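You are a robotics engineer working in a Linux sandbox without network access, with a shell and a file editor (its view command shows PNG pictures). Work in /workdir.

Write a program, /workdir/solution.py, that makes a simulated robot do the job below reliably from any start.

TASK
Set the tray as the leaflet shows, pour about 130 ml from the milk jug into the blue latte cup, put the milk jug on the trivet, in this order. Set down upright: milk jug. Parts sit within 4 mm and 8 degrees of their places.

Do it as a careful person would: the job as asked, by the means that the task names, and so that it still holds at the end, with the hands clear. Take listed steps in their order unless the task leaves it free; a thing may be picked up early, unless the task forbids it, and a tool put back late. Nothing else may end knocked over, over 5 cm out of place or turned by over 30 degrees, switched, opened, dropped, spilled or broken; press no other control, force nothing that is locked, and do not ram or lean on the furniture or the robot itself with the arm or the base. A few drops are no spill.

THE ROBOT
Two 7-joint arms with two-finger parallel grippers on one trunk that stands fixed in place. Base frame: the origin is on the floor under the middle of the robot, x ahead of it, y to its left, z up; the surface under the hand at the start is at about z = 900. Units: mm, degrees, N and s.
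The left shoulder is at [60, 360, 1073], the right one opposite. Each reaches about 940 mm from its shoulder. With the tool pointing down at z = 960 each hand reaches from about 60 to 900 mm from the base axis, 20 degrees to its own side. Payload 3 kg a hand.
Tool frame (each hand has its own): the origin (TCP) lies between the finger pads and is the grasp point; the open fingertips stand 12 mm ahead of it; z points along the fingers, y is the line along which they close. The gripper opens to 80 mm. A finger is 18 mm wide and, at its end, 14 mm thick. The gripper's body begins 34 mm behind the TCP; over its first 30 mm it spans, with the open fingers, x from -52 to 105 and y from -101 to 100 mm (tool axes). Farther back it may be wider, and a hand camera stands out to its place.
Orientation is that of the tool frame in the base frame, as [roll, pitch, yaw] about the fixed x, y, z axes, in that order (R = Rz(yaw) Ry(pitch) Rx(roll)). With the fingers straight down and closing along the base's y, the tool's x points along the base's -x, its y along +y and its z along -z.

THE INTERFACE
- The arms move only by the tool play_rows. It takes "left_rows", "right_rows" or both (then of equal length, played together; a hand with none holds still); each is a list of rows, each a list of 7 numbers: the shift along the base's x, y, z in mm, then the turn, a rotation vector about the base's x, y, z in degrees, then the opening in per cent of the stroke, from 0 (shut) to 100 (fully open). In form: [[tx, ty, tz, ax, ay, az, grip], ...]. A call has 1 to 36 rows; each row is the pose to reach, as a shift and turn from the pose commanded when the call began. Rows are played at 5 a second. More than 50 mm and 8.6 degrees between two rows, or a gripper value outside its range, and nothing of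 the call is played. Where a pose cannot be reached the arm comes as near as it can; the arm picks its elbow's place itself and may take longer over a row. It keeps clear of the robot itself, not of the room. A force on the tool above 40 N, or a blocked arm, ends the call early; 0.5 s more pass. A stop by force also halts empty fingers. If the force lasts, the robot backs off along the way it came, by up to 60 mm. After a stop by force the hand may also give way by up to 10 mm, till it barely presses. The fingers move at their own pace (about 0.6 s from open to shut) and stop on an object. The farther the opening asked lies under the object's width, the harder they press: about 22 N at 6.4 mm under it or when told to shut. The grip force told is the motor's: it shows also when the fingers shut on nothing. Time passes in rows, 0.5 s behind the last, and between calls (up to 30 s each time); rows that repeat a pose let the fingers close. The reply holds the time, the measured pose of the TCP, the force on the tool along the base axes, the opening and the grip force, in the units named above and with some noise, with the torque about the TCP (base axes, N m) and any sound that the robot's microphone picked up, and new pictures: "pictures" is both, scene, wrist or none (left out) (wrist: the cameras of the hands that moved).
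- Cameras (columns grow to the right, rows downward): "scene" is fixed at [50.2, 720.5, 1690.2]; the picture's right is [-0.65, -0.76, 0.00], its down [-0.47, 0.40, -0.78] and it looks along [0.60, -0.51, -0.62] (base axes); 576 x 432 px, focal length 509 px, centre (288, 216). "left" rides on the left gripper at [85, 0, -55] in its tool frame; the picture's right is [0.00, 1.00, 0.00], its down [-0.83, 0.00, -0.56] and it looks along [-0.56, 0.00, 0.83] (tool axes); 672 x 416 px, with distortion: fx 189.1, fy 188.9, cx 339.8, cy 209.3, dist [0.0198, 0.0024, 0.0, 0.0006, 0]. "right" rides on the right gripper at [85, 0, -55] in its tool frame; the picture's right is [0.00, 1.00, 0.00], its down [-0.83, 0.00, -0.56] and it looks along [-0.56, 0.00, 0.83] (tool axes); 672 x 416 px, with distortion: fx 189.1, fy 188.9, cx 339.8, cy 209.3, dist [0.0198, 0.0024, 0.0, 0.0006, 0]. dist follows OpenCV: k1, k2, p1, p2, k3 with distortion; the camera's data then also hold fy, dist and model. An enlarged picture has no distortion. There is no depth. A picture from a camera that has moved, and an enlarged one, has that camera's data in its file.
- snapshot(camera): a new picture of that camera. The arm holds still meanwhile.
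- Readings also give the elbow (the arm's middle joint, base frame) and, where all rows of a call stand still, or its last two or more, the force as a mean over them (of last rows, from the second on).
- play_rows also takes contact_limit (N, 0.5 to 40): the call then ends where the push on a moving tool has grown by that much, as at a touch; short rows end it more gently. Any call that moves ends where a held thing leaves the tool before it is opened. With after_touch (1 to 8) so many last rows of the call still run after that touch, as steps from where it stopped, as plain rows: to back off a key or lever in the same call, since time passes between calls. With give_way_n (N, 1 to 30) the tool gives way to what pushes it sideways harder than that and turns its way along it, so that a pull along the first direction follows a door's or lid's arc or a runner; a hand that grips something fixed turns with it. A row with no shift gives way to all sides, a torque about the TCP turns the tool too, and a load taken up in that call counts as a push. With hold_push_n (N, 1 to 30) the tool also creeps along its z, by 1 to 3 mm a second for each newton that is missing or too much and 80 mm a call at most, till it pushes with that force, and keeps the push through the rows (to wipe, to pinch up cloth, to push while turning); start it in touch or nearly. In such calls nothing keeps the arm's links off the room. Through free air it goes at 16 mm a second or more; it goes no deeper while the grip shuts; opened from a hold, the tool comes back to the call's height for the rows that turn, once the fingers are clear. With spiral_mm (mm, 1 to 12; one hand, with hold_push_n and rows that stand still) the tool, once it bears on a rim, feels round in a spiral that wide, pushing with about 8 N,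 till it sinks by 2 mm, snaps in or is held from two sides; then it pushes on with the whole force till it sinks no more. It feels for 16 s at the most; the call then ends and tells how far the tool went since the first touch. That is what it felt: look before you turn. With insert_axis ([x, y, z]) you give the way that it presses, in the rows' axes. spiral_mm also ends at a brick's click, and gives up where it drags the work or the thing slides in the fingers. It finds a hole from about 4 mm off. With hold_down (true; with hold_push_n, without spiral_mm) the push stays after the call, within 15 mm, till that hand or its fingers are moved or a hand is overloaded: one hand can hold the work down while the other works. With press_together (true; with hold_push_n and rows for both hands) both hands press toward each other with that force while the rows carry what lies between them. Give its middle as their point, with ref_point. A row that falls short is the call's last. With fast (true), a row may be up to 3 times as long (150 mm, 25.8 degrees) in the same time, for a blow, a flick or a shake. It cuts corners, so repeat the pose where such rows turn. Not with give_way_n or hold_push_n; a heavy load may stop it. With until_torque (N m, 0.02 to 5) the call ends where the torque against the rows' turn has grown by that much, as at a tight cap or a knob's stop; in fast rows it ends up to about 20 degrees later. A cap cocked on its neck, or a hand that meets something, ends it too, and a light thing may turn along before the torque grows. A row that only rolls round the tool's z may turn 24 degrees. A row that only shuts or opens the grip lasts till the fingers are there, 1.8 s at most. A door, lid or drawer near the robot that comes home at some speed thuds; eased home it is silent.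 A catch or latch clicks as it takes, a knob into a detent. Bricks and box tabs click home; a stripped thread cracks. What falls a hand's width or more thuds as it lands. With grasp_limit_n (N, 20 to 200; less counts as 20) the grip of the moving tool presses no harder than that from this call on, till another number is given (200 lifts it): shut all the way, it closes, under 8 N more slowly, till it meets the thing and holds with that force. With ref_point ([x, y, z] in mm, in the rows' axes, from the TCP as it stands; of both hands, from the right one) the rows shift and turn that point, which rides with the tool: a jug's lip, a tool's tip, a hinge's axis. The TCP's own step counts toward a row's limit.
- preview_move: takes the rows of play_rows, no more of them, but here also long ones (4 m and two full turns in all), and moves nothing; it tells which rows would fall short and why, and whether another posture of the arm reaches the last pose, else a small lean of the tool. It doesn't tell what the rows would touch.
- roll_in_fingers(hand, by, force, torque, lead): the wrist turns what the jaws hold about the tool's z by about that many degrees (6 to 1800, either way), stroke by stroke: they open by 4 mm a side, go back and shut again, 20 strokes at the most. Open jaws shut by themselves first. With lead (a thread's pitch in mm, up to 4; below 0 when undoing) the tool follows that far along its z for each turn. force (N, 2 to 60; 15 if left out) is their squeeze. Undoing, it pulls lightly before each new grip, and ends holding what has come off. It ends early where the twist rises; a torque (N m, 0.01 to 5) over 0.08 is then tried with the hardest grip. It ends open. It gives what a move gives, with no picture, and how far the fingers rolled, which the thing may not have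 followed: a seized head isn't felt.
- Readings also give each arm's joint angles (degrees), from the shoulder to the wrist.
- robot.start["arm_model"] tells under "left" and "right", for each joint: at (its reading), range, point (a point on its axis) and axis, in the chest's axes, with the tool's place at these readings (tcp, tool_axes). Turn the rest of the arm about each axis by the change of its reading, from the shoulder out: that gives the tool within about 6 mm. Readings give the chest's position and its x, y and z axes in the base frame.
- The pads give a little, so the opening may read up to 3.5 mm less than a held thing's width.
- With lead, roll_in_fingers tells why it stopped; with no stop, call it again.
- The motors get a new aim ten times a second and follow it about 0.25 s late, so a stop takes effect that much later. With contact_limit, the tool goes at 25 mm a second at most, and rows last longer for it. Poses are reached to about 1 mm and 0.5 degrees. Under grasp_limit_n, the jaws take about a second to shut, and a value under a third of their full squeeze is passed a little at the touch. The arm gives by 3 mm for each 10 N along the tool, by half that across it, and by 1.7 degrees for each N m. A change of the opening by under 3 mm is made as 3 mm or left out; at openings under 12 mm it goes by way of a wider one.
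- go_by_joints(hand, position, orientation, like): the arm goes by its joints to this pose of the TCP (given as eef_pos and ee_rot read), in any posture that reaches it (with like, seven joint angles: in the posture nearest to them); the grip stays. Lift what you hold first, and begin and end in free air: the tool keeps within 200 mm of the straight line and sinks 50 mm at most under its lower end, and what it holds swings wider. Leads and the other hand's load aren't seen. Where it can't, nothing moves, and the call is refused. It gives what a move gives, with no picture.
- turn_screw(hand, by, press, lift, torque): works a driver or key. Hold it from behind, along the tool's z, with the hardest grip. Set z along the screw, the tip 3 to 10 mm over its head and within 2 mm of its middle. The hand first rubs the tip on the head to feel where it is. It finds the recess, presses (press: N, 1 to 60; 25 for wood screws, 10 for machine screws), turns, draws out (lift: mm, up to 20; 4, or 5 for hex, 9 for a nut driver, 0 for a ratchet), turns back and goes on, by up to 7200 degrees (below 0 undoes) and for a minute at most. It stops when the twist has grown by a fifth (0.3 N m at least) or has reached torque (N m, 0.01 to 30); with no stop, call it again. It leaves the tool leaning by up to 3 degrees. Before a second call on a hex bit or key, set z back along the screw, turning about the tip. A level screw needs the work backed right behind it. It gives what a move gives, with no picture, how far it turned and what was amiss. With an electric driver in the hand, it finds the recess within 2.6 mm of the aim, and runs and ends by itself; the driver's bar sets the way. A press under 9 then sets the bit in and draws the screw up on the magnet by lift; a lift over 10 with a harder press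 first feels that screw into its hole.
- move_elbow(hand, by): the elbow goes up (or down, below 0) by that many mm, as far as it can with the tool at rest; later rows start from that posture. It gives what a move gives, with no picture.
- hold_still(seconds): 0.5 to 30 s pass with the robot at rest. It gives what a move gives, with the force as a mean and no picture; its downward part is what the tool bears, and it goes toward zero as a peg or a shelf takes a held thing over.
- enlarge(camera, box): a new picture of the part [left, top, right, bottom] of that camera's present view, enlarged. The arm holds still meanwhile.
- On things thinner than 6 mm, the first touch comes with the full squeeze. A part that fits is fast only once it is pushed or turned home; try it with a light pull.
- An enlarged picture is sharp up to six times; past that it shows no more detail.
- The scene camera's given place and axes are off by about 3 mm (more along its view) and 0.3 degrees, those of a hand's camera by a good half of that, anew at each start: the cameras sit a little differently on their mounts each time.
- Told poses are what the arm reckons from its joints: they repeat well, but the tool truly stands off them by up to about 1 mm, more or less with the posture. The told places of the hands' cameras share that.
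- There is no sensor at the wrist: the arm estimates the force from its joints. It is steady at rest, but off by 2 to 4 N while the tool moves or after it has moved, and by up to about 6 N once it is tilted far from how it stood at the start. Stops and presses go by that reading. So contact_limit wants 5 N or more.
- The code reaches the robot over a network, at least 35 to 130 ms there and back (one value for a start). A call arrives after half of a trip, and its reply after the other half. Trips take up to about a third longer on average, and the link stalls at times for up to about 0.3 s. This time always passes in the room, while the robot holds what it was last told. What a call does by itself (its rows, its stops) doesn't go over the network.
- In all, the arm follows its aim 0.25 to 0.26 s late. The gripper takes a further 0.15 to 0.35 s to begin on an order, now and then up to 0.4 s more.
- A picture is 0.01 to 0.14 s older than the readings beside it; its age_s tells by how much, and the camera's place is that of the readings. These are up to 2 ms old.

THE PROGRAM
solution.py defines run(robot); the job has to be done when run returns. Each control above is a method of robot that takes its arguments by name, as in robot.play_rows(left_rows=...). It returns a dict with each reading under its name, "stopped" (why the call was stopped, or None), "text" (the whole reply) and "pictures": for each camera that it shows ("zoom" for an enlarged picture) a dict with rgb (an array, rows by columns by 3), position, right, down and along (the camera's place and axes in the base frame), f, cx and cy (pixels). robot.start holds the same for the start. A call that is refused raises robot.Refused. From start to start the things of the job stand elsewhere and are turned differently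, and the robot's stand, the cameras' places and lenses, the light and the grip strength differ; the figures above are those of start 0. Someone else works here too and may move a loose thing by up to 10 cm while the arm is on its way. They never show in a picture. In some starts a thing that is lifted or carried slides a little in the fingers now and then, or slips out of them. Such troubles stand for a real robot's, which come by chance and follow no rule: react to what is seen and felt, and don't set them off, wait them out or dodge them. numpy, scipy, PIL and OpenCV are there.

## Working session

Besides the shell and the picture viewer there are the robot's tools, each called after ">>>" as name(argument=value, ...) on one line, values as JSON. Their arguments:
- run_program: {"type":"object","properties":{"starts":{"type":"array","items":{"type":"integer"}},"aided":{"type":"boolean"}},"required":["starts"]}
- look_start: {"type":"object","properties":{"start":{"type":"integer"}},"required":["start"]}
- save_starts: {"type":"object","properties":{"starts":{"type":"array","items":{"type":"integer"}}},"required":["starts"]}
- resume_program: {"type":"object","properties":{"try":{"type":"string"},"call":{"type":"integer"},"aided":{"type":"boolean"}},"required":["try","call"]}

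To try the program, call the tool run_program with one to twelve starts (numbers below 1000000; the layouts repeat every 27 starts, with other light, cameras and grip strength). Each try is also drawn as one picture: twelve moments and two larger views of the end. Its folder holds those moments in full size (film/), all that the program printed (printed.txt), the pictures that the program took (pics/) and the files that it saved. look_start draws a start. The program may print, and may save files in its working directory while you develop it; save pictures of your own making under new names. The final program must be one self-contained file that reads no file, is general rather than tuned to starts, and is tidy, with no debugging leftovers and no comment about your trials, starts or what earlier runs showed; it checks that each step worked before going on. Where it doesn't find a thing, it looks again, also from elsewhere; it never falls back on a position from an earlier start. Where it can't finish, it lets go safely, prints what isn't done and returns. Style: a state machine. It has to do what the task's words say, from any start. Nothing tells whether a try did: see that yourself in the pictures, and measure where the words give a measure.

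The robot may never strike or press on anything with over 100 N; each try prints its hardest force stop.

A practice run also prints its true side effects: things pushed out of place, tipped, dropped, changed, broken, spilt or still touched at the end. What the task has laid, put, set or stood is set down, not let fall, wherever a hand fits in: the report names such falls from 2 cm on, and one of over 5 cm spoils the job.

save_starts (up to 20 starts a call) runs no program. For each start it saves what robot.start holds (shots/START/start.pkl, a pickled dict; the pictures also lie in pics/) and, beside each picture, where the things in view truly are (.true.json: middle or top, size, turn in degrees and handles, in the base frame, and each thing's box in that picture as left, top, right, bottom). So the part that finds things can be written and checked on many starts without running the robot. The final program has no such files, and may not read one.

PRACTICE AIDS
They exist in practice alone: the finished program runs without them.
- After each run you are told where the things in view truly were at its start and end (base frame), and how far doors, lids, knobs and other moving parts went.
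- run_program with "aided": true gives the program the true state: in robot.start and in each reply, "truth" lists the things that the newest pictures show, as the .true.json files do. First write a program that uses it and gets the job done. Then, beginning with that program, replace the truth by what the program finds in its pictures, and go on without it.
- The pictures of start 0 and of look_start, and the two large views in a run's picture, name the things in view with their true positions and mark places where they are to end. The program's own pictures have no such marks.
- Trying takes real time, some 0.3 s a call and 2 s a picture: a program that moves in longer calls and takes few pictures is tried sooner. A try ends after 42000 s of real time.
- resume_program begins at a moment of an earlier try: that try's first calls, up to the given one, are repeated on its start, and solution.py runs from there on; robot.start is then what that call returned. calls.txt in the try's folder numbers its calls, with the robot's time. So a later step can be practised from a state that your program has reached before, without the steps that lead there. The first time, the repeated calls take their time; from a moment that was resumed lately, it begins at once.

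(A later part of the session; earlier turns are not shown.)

View /workdir/tmp/a.png

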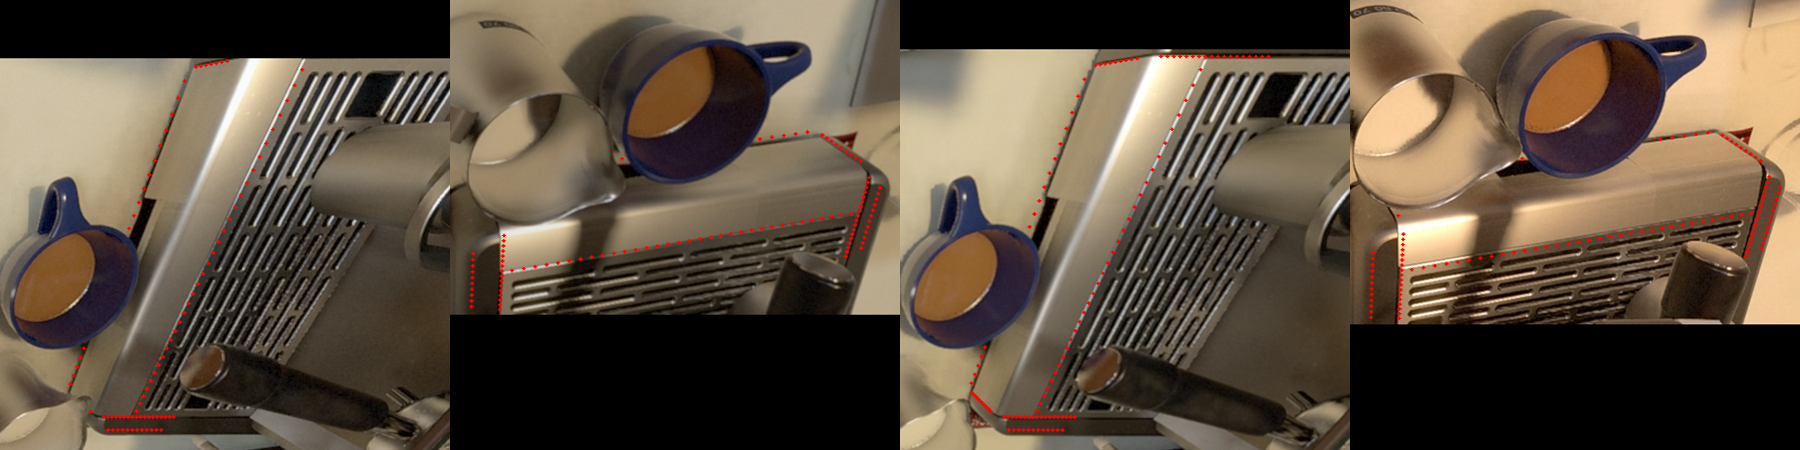

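```bash
cd /workdir && ls src dev tmp && cat dev/build.sh && wc -l src/* && cat src/00_head* src/10_geometry*
```

```text
dev:
base.py
build.sh
e1.py
e2.py
e3.py
e4.py
e5.py
e6.py
fake.py
geo.py
kin.py
lib0.py
logs.py
mk.sh
sheet.py
x0.py
x1.py
x2.py
x3.py

src:
00_head.py
10_geometry.py
20_arm.py
30_things.py
40_views.py
50_fit.py
55_looks.py

tmp:
a.png
b.png
c1.py
c2.py
c3.py
c4.py
c5.py
c6.py
cal_013_start0.pkl
cal_013_start1.pkl
cal_013_start10.pkl
cal_013_start11.pkl
cal_013_start3.pkl
cal_013_start5.pkl
cal_013_start6.pkl
cal_013_start7.pkl
cal_013_start8.pkl
cal_013_start9.pkl
f1.py
f2.py
f3.py
fit.py
l1.py
m1.py
m2.py
m3.py
m4.py
o1
o1.txt
o2
o2.txt
sheet.py
sheet_left0.png
sheet_left1.png
sheet_left2.png
sheet_right0.png
sheet_right1.png
sheet_right2.png
sheet_scene0.png
sheet_scene1.png
sheet_scene2.png
t2.py
t3.py
tab.py
truth.txt
v1.py
v2.py
v2b.py
v3.py
v4.py
v5.py
v6.py
v7.py
v8.py
#!/bin/bash
# build.sh [extra files] -> solution.py
cd /workdir; python3 - "$@" <<'P'
import sys,glob
fs=sorted(glob.glob('src/*.py'))+['dev/'+a for a in sys.argv[1:]]
open('solution.py','w').write('\n\n\n'.join(open(f).read().strip('\n') for f in fs)+'\n')
P
python3 -m py_compile solution.py
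    7 src/00_head.py
  187 src/10_geometry.py
  230 src/20_arm.py
   43 src/30_things.py
   96 src/40_views.py
  209 src/50_fit.py
   60 src/55_looks.py
  832 total
"""Latte service: sets the tray as the leaflet shows, pours the milk and puts the jug on the trivet."""

import cv2
import numpy as np
from scipy.spatial.transform import Rotation


# ---------------------------------------------------------------- geometry

UP = np.array([0.0, 0.0, 1.0])
DOWN = np.diag([-1.0, 1.0, -1.0])


def vec(*values):
    return np.array(values if len(values) > 1 else values[0], float)


def squared(v):
    return np.einsum("...i,...i", v, v)


def length(v):
    return np.sqrt(squared(v))


def unit(v):
    return v / np.maximum(length(v), 1e-9)[..., None]


def wrapped(angle, period=360.0):
    return (angle + period / 2) % period - period / 2


def bearing(v):
    return np.degrees(np.arctan2(v[..., 1], v[..., 0]))


def frame(position=(0, 0, 0), axes=np.eye(3)):
    """Poses are 4 x 4 matrices; all helpers also take stacks of them."""
    position = np.asarray(position, float)
    pose = np.zeros(np.broadcast_shapes(position.shape[:-1], axes.shape[:-2]) + (4, 4))
    pose[..., :3, :3], pose[..., :3, 3], pose[..., 3, 3] = axes, position, 1.0
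    return pose


def shift(x=0.0, y=0.0, z=0.0):
    return frame(np.stack(np.broadcast_arrays(x, y, z), -1))


def turn(rotation_vector):
    v = np.array(rotation_vector, float)
    axes = Rotation.from_rotvec(v.reshape(-1, 3), degrees=True).as_matrix()
    return frame(axes=axes.reshape(v.shape + (3,)))


def rx(angle):
    return turn(np.multiply.outer(angle, (1, 0, 0)))


def ry(angle):
    return turn(np.multiply.outer(angle, (0, 1, 0)))


def rz(angle):
    return turn(np.multiply.outer(angle, (0, 0, 1)))


def place_of(pose):
    return pose[..., :3, 3]


def yaw_of(pose):
    return bearing(pose[..., :3, 0])


def tilt_of(pose):
    return np.degrees(np.arccos(np.clip(pose[..., 2, 2], -1, 1)))


def inverse(pose):
    return np.linalg.inv(pose)


def apply(pose, points):
    return points @ np.swapaxes(pose[..., :3, :3], -1, -2) + pose[..., None, :3, 3]


def at(pose, x=0.0, y=0.0, z=0.0):
    return place_of(pose @ shift(x, y, z))


def turn_between(a, b):
    """The rotation vector, in base axes, that takes the axes of a to those of b."""
    change = b[..., :3, :3] @ np.swapaxes(a[..., :3, :3], -1, -2)
    return Rotation.from_matrix(change.reshape(-1, 3, 3)).as_rotvec(degrees=True).reshape(change.shape[:-1])


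def lean_and_spin(pose):
    """Splits a pose's rotation into turn(lean) @ rz(spin)."""
    lean = unit(np.cross(UP, pose[..., :3, 2])) * tilt_of(pose)[..., None]
    return lean, yaw_of(turn(-lean) @ pose)


def upright(pose):
    return frame(place_of(pose)) @ rz(lean_and_spin(pose)[1])


def glide(a, b, count, long_way=False):
    """Poses on the way from a to b. Lean and spin blend apart, so what is upright stays so."""
    (lean_a, spin_a), (lean_b, spin_b) = lean_and_spin(a), lean_and_spin(b)
    spin = wrapped(spin_b - spin_a)
    if long_way:
        spin = spin - 360 * np.sign(spin)
    part = np.arange(1, count + 1) / count

    def blend(first, last):
        return first[..., None, :] + (last - first)[..., None, :] * part[:, None]

    return (frame(blend(place_of(a), place_of(b))) @ turn(blend(lean_a, lean_b))
            @ rz(np.asarray(spin_a)[..., None] + np.asarray(spin)[..., None] * part))


def grid(*choices):
    """Every combination of the choices, as one flat array for each."""
    return [g.ravel().astype(float) for g in np.meshgrid(*choices, indexing="ij")]


def hand_axes(heading=0.0, tilt=0.0, roll=0.0):
    """Fingers down, then leant toward the heading; at roll 0 the camera trails the fingers."""
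    return rz(heading) @ ry(-np.asarray(tilt)) @ frame(axes=DOWN) @ rz(roll)


class Solid:
    """A box or a cylinder that the hands keep clear of, by a margin."""

    def __init__(self, pose, half, is_round, margin=0.0):
        self.pose, self.half, self.is_round, self.margin = pose, vec(half), is_round, margin

    def placed(self, pose, margin=0.0):
        return Solid(pose @ self.pose, self.half, self.is_round, self.margin + margin)

    def gap(self, points):
        local = (points - place_of(self.pose)) @ self.pose[:3, :3]
        x, y, z = np.moveaxis(np.abs(local) - self.half, -1, 0)
        if self.is_round:
            x, y = np.hypot(local[..., 0], local[..., 1]) - self.half[0], np.minimum(z, 0)
        outside = np.sqrt(np.maximum(x, 0) ** 2 + np.maximum(y, 0) ** 2 + np.maximum(z, 0) ** 2)
        return outside + np.minimum(np.maximum(np.maximum(x, y), z), 0) - self.margin

    def blocks(self, eye, points):
        """Whether the solid stands between the eye and each point."""
        start = (eye - place_of(self.pose)) @ self.pose[:3, :3]
        ray = (points - eye) @ self.pose[:3, :3] + 1e-9
        crossings = np.stack([(-self.half - start) / ray, (self.half - start) / ray])
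        enter, leave = crossings.min(0).max(-1), crossings.max(0).min(-1)
        if self.is_round:
            flat = (ray[..., :2] ** 2).sum(-1)
            nearest = -ray[..., :2] @ start[:2] / flat
            chord = np.sqrt(np.maximum(nearest ** 2 + (self.half[0] ** 2 - start[:2] @ start[:2]) / flat, 0))
            enter, leave = np.maximum(enter, nearest - chord), np.minimum(leave, nearest + chord)
        return np.maximum(enter, 0) < np.minimum(leave, 0.995)

    def skin(self, spacing=24.0):
        """Points spread over the surface."""
        steps = [np.linspace(-h, h, int(2 * h / spacing) + 2) for h in self.half]
        if self.is_round:
            angle, z = grid(np.linspace(0, 2 * np.pi, int(7 * self.half[0] / spacing) + 6), steps[2])
            points = np.stack([self.half[0] * np.cos(angle), self.half[0] * np.sin(angle), z], -1)
        else:
            points = np.stack(grid(*steps), -1)
            points = points[(np.abs(points) > self.half - 1e-6).any(1)]
        return apply(self.pose, points)


def box(x, y, z, margin=0.0):
    span = vec(x, y, z)
    return Solid(frame(span.mean(1)), np.abs(span[:, 1] - span[:, 0]) / 2, False, margin)


def disc(radius, z, margin=0.0):
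    return Solid(shift(z=np.mean(z)), (radius, radius, (z[1] - z[0]) / 2), True, margin)


def rod(a, b, radius, margin=0.0):
    a, b = vec(a), vec(b)
    along = unit(b - a)
    lean = unit(np.cross(UP, along)) * np.degrees(np.arccos(along[2]))
    return Solid(frame((a + b) / 2) @ turn(lean), (radius, radius, length(b - a) / 2), True, margin)


def clearance(solids, points, radius=0.0):
    """The least gap between the solids and each set of points (or of balls with that radius)."""
    gaps = [(solid.gap(points) - radius).min(-1) for solid in solids]
    return np.min(gaps, 0) if gaps else np.full(points.shape[:-2], np.inf)
```

```bash
cd /workdir && cat src/20_arm* src/30_things*
```

```text
# ---------------------------------------------------------------- arms

FULL_OPENING = 80.0
FINGERTIP = 12.5
PAD_MIDDLE = 4.0
EMPTY = frame(axes=DOWN)
HAND_BODY = np.concatenate([solid.skin() for solid in (
    box((-20, 20), (-101, 101), (-34, -56)),
    box((-30, 30), (-101, 101), (-56, -112)),
    box((-52, -30), (-18, 18), (-45, -80)),
    box((30, 105), (-18, 18), (-45, -80)),
    disc(50, (-230, -112)),
    box((-25, 25), (-95, -50), (-115, -160)))])
LINK_RADIUS = 66.0
READY_JOINTS = (0, -20, 0, 108, 0, 88, 0)


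class Trouble(Exception):
    """A step did not go as it should."""


def hand_skin(opening):
    """Points on the hand, in the tool frame."""
    x, side, z = grid((-9, 9), (-1, 1), (FINGERTIP, -4.5, -22))
    inner = np.stack([x, side * opening / 2, z], -1)
    outer = np.stack([x, side * (opening / 2 + np.where(z < -10, 25, 14)), z], -1)
    return np.concatenate([inner, outer, HAND_BODY])


def crowding(solids, points, radius=0.0):
    """Grows as a way passes a solid closer than its ends do, and is infinite if it runs into one."""
    cost = 0.0
    for solid in solids:
        if solid.gap(points.mean(1)).min() > length(np.ptp(points[0], axis=0)) + radius:
            continue
        gaps = solid.gap(points).min(1) - radius
        ends = min(gaps[0], gaps[-1]) - 1.5
        if gaps.min() < min(0, ends):
            return np.inf
        cost += 0.05 * max(0, min(15, ends) - gaps.min())
    return cost


class Kinematics:
    """Foretells the joint angles along a path: the arm moves its joints as little as it can."""

    def __init__(self, start, side):
        model = start["arm_model"][side]
        chest = frame(start["chest position"], vec(start["chest axes"]).T)
        self.zero, self.limits = vec(model["at"]), vec(model["range"]).T
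        self.points = apply(chest, vec(model["point"]))
        self.axes = unit(vec(model["axis"]) @ chest[:3, :3].T)
        self.tool = chest @ frame(model["tcp"], vec(model["tool_axes"]).T)
        self.cross = np.cross(np.eye(3), self.axes[:, None, :])

    def forward(self, joints):
        """The tool poses, and the points and axes of the joints, for a stack of joint angles."""
        angle = np.radians(joints - self.zero)[..., None, None]
        turns = np.eye(3) + np.sin(angle) * self.cross + (1 - np.cos(angle)) * (self.cross @ self.cross)
        points, axes = np.empty((2, len(joints), 7, 3))
        rotation, offset = np.eye(3), np.zeros(3)
        for i in range(7):
            points[:, i], axes[:, i] = rotation @ self.points[i] + offset, rotation @ self.axes[i]
            rotation = rotation @ turns[:, i]
            offset = points[:, i] - rotation @ self.points[i]
        return frame(offset, rotation) @ self.tool, points, axes

    def track(self, joints, paths):
        """The joint angles along each path, and how much the worst posture on it strains the arm."""
        joints = np.array(np.broadcast_to(joints, (len(paths), 7)))
        history, strain = [], np.zeros(len(paths))
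        for goal in np.swapaxes(paths, 0, 1):
            for _ in range(3):
                pose, points, axes = self.forward(joints)
                twist = np.cross(pose[:, :3, :3], goal[:, :3, :3], axis=1).sum(2) / 2
                error = np.concatenate([(place_of(goal) - place_of(pose)) / 300, twist], 1)
                rates = np.concatenate([np.cross(axes, place_of(pose)[:, None] - points) / 300, axes], 2)
                pull = np.linalg.solve(np.swapaxes(rates, 1, 2) @ rates + 1e-3 * np.eye(6), error[..., None])
                joints = joints + np.clip(np.degrees(rates @ pull)[..., 0], -25, 25)
            history.append(joints)
            strain = np.maximum(strain, self.strain(joints) + np.where(length(error) > 0.006, np.inf, 0))
        return np.stack(history, 1), strain

    def strain(self, joints):
        """Grows toward a joint's limit, a stretched elbow and a straight wrist."""
        low, high = self.limits
        room = np.concatenate([joints - low - 5, high - joints - 5, 2 * (joints[:, [3]] - 38), joints[:, [5]] - 12], 1)
        return np.where(room.min(1) < 0, np.inf, (np.maximum(1 - room / 25, 0) ** 2).sum(1))

    def links(self, joints):
        """The middles of balls that cover the forearm and the wrist."""
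        points = self.forward(joints)[1]
        part = np.linspace(0, 1, 6)[:, None]
        return points[:, [3]] * (1 - part) + points[:, [4]] * part


class Link:
    """Calls the robot and keeps its newest readings."""

    def __init__(self, robot):
        self.robot, self.readings = robot, dict(robot.start)

    def call(self, name, **arguments):
        try:
            reply = getattr(self.robot, name)(**arguments)
        except self.robot.Refused as refusal:
            raise Trouble(f"{name} was refused: {refusal}") from None
        self.readings.update(reply)
        return reply


class Arm:
    def __init__(self, link, side):
        self.link, self.side = link, side
        self.kinematics = Kinematics(link.readings, side)
        self.asked_opening = min(self.opening, FULL_OPENING)
        self.held, self.in_hand = None, EMPTY

    def reading(self, name):
        return self.link.readings[f"{self.side}_{name}"]

    @property
    def pose(self):
        axes = Rotation.from_euler("xyz", self.reading("ee_rot"), degrees=True).as_matrix()
        return frame(self.reading("eef_pos"), axes)

    @property
    def joints(self):
        return vec(self.reading("joint angles"))

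    @property
    def opening(self):
        return self.reading("opening")

    def solids(self):
        """This arm as an obstacle to the other."""
        pose, points, _ = self.kinematics.forward(self.joints[None])
        elbow, wrist = points[0, 3], points[0, 4]
        hand = box((-55, 105), (-101, 101), (-260, FINGERTIP))
        return [hand.placed(pose[0], 25), rod(elbow, wrist + 60 * unit(wrist - elbow), 80, 25),
                rod(points[0, 0], elbow, 80, 25)]

    def play(self, poses, **options):
        """Plays one call. Returns why it was stopped, if it was."""
        now = self.pose
        grip = np.full((len(poses), 1), 100 * self.asked_opening / FULL_OPENING)
        rows = np.concatenate([place_of(poses) - place_of(now), turn_between(now, poses), grip], 1)
        return self.link.call("play_rows", **{f"{self.side}_rows": rows.round(3).tolist()}, **options)["stopped"]

    def set_opening(self, opening, rows=2):
        self.asked_opening = float(np.clip(opening, 0, FULL_OPENING))
        self.play(np.array([self.pose] * rows))

    def follow(self, path, pace=1.0, touch=None):
        """Moves the tool along the poses, easing in and out. Returns whether it ended at a touch."""
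        path = np.concatenate([[self.pose], np.reshape(path, (-1, 4, 4))])
        steps, turns = np.diff(place_of(path), axis=0), turn_between(path[:-1], path[1:])
        rows = np.maximum(np.maximum(length(steps) / 36, length(turns) / 6.2) / pace, 1e-6)
        clock = np.concatenate([[0], np.cumsum(rows)])
        calls = int(np.ceil(clock[-1] / 34))
        count = int(np.ceil(clock[-1] / calls))
        part = np.arange(1, count + 1) / count
        if touch is None:
            part = 0.4 * part + 0.6 * part ** 2 * (3 - 2 * part)
        for call in range(calls):
            index = np.interp((call + part) * clock[-1] / calls, clock, np.arange(len(path)))
            before = np.minimum(index.astype(int), len(steps) - 1)
            share = (index - before)[:, None]
            poses = frame(place_of(path[before]) + share * steps[before],
                          (turn(share * turns[before]) @ path[before])[:, :3, :3])
            stopped = self.play(poses, **({"contact_limit": touch} if touch else {}))
            if stopped and touch:
                return True
            if stopped:
                raise Trouble(f"the {self.side} arm was stopped: {stopped}")
            if length(place_of(self.pose) - place_of(poses[-1])) > 8 or length(turn_between(self.pose, poses[-1])) > 4:
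                raise Trouble(f"the {self.side} arm fell short")
        return False

    def settle_at(self, pose, pace=0.5):
        """Goes to a near pose, and once more if it stands off."""
        self.follow(pose, pace)
        if length(place_of(self.pose) - place_of(pose)) > 0.6:
            self.follow(pose, pace)

    def rate(self, goals, joints=None, in_hand=None):
        """What it costs to bring the tool to each goal, and the joint angles there."""
        joints = np.broadcast_to(self.joints if joints is None else joints, (len(goals), 7))
        in_hand = self.in_hand if in_hand is None else in_hand
        starts = self.kinematics.forward(joints)[0]
        costs, ends = [], []
        for long_way in (False, True):
            paths = glide(starts @ in_hand, goals @ in_hand, 14, long_way) @ inverse(in_hand)[..., None, :, :]
            history, strain = self.kinematics.track(joints, paths)
            costs.append(strain + np.abs(history[:, -1] - joints).max(1) / 600)
            ends.append(history[:, -1])
        return np.min(costs, 0), np.array(ends)[np.argmin(costs, 0), np.arange(len(goals))]

    def skin(self):
        load = [apply(self.in_hand, solid.skin(16)) for solid in SHAPES.get(self.held, ())]
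        return np.concatenate([hand_skin(max(self.asked_opening, self.opening))] + load)

    def route(self, goal, solids):
        """A low, free way to the goal: up or back, across and down. None if there is none."""
        a, b = self.pose @ self.in_hand, goal @ self.in_hand
        rise, back_a, back_b = grid((0, 25, 55, 95, 150, 230, 320), (0, 100, 220), (0, 100, 220))
        height = min(a[2, 3], b[2, 3]) + rise

        def corner(end, back):
            inward = unit(self.kinematics.points[0, :2] - end[:2, 3])
            return shift(back * inward[0], back * inward[1], np.maximum(height - end[2, 3], 0)) @ end

        first, second = corner(a, back_a), corner(b, back_b)
        paths = np.concatenate([np.concatenate(
            [glide(a, first, 6), glide(first, second, 24, long_way), glide(second, b, 6)], 1)
            for long_way in (False, True)]) @ inverse(self.in_hand)
        history, strain = self.kinematics.track(self.joints, paths)
        detour = np.tile(rise / 1000 + (back_a + back_b) / 1500, 2)
        costs = strain + detour + np.abs(history[:, -1] - self.joints).max(1) / 600
        skin, best, least = self.skin(), None, np.inf
        for i in np.argsort(costs):
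            if costs[i] >= least:
                break
            links = self.kinematics.links(np.concatenate([[self.joints], history[i]]))
            cost = costs[i] + crowding(solids, links, LINK_RADIUS)
            if cost < least:
                cost += crowding(solids, apply(np.concatenate([[self.pose], paths[i]]), skin))
            if cost < least:
                best, least = paths[i], cost
        return best
# ---------------------------------------------------------------- the things

TRAY, BOARD, TRIVET = "serving board", "crockery board", "trivet"
SAUCER, CUP, JUG, SPOON = "latte saucer", "blue latte cup", "milk jug", "latte spoon"
BISCUIT_DISH, BISCUIT, SUGAR_DISH, SUGAR = "biscuit dish", "almond biscuit", "sugar dish", "sugar lump"

COUNTER_TOP = 900.0

# A thing's frame has its origin under the middle of its foot, z up and x toward its handle.
SHAPES = {
    TRAY: [box((-165, 165), (-95, 95), (0, 16))],
    BOARD: [box((-155, 155), (-120, 120), (0, 10))],
    TRIVET: [disc(56, (0, 8))],
    SAUCER: [disc(70, (15, 21)), disc(50, (7, 15)), disc(30, (0, 7))],
    BISCUIT_DISH: [disc(29, (11, 22)), disc(23, (0, 11))],
    SUGAR_DISH: [disc(24, (10, 19)), disc(18, (0, 10))],
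    BISCUIT: [disc(16.5, (0, 19))],
    SUGAR: [box((-8, 8), (-8, 8), (0, 16))],
    SPOON: [box((-60, 60), (-11, 11), (0, 8))],
    CUP: [disc(50, (25, 65)), disc(40, (0, 25)), box((45, 85), (-6, 6), (15, 60))],
    JUG: [disc(44, (0, 70)), disc(42, (70, 110)), box((41, 75), (-9, 9), (28, 104)), box((-58, -41), (-9, 9), (95, 110))],
}

# The leaflet's steps: each part, what it goes on, and its place there.
LEAFLET = {
    SAUCER: (TRAY, shift(-78, 0, 11)),
    BISCUIT_DISH: (TRAY, shift(48, 34, 11)),
    BISCUIT: (BISCUIT_DISH, shift(z=8)),
    SUGAR_DISH: (TRAY, shift(122, 34, 11)),
    SUGAR: (SUGAR_DISH, shift(z=8)),
    SPOON: (TRAY, shift(80, -52, 11)),
    CUP: (SAUCER, shift(z=8) @ rz(180)),
}

# Around the espresso machine, measured from the spot under its power button.
FURNITURE = [
    box((-18, 400), (-178, 92), (0, 560), 15),
    box((-57, 0), (-178, 92), (0, 61), 8),
    rod((-105, -65, 193), (0, -94, 208), 14, 20),
    box((85, 400), (-900, -178), (0, 150), 10),
    box((0, 330), (70, 600), (-200, 0)).placed(shift(x=-400) @ ry(-54), 8),
    box((-210, 400), (70, 600), (0, 268), 8),
]
```

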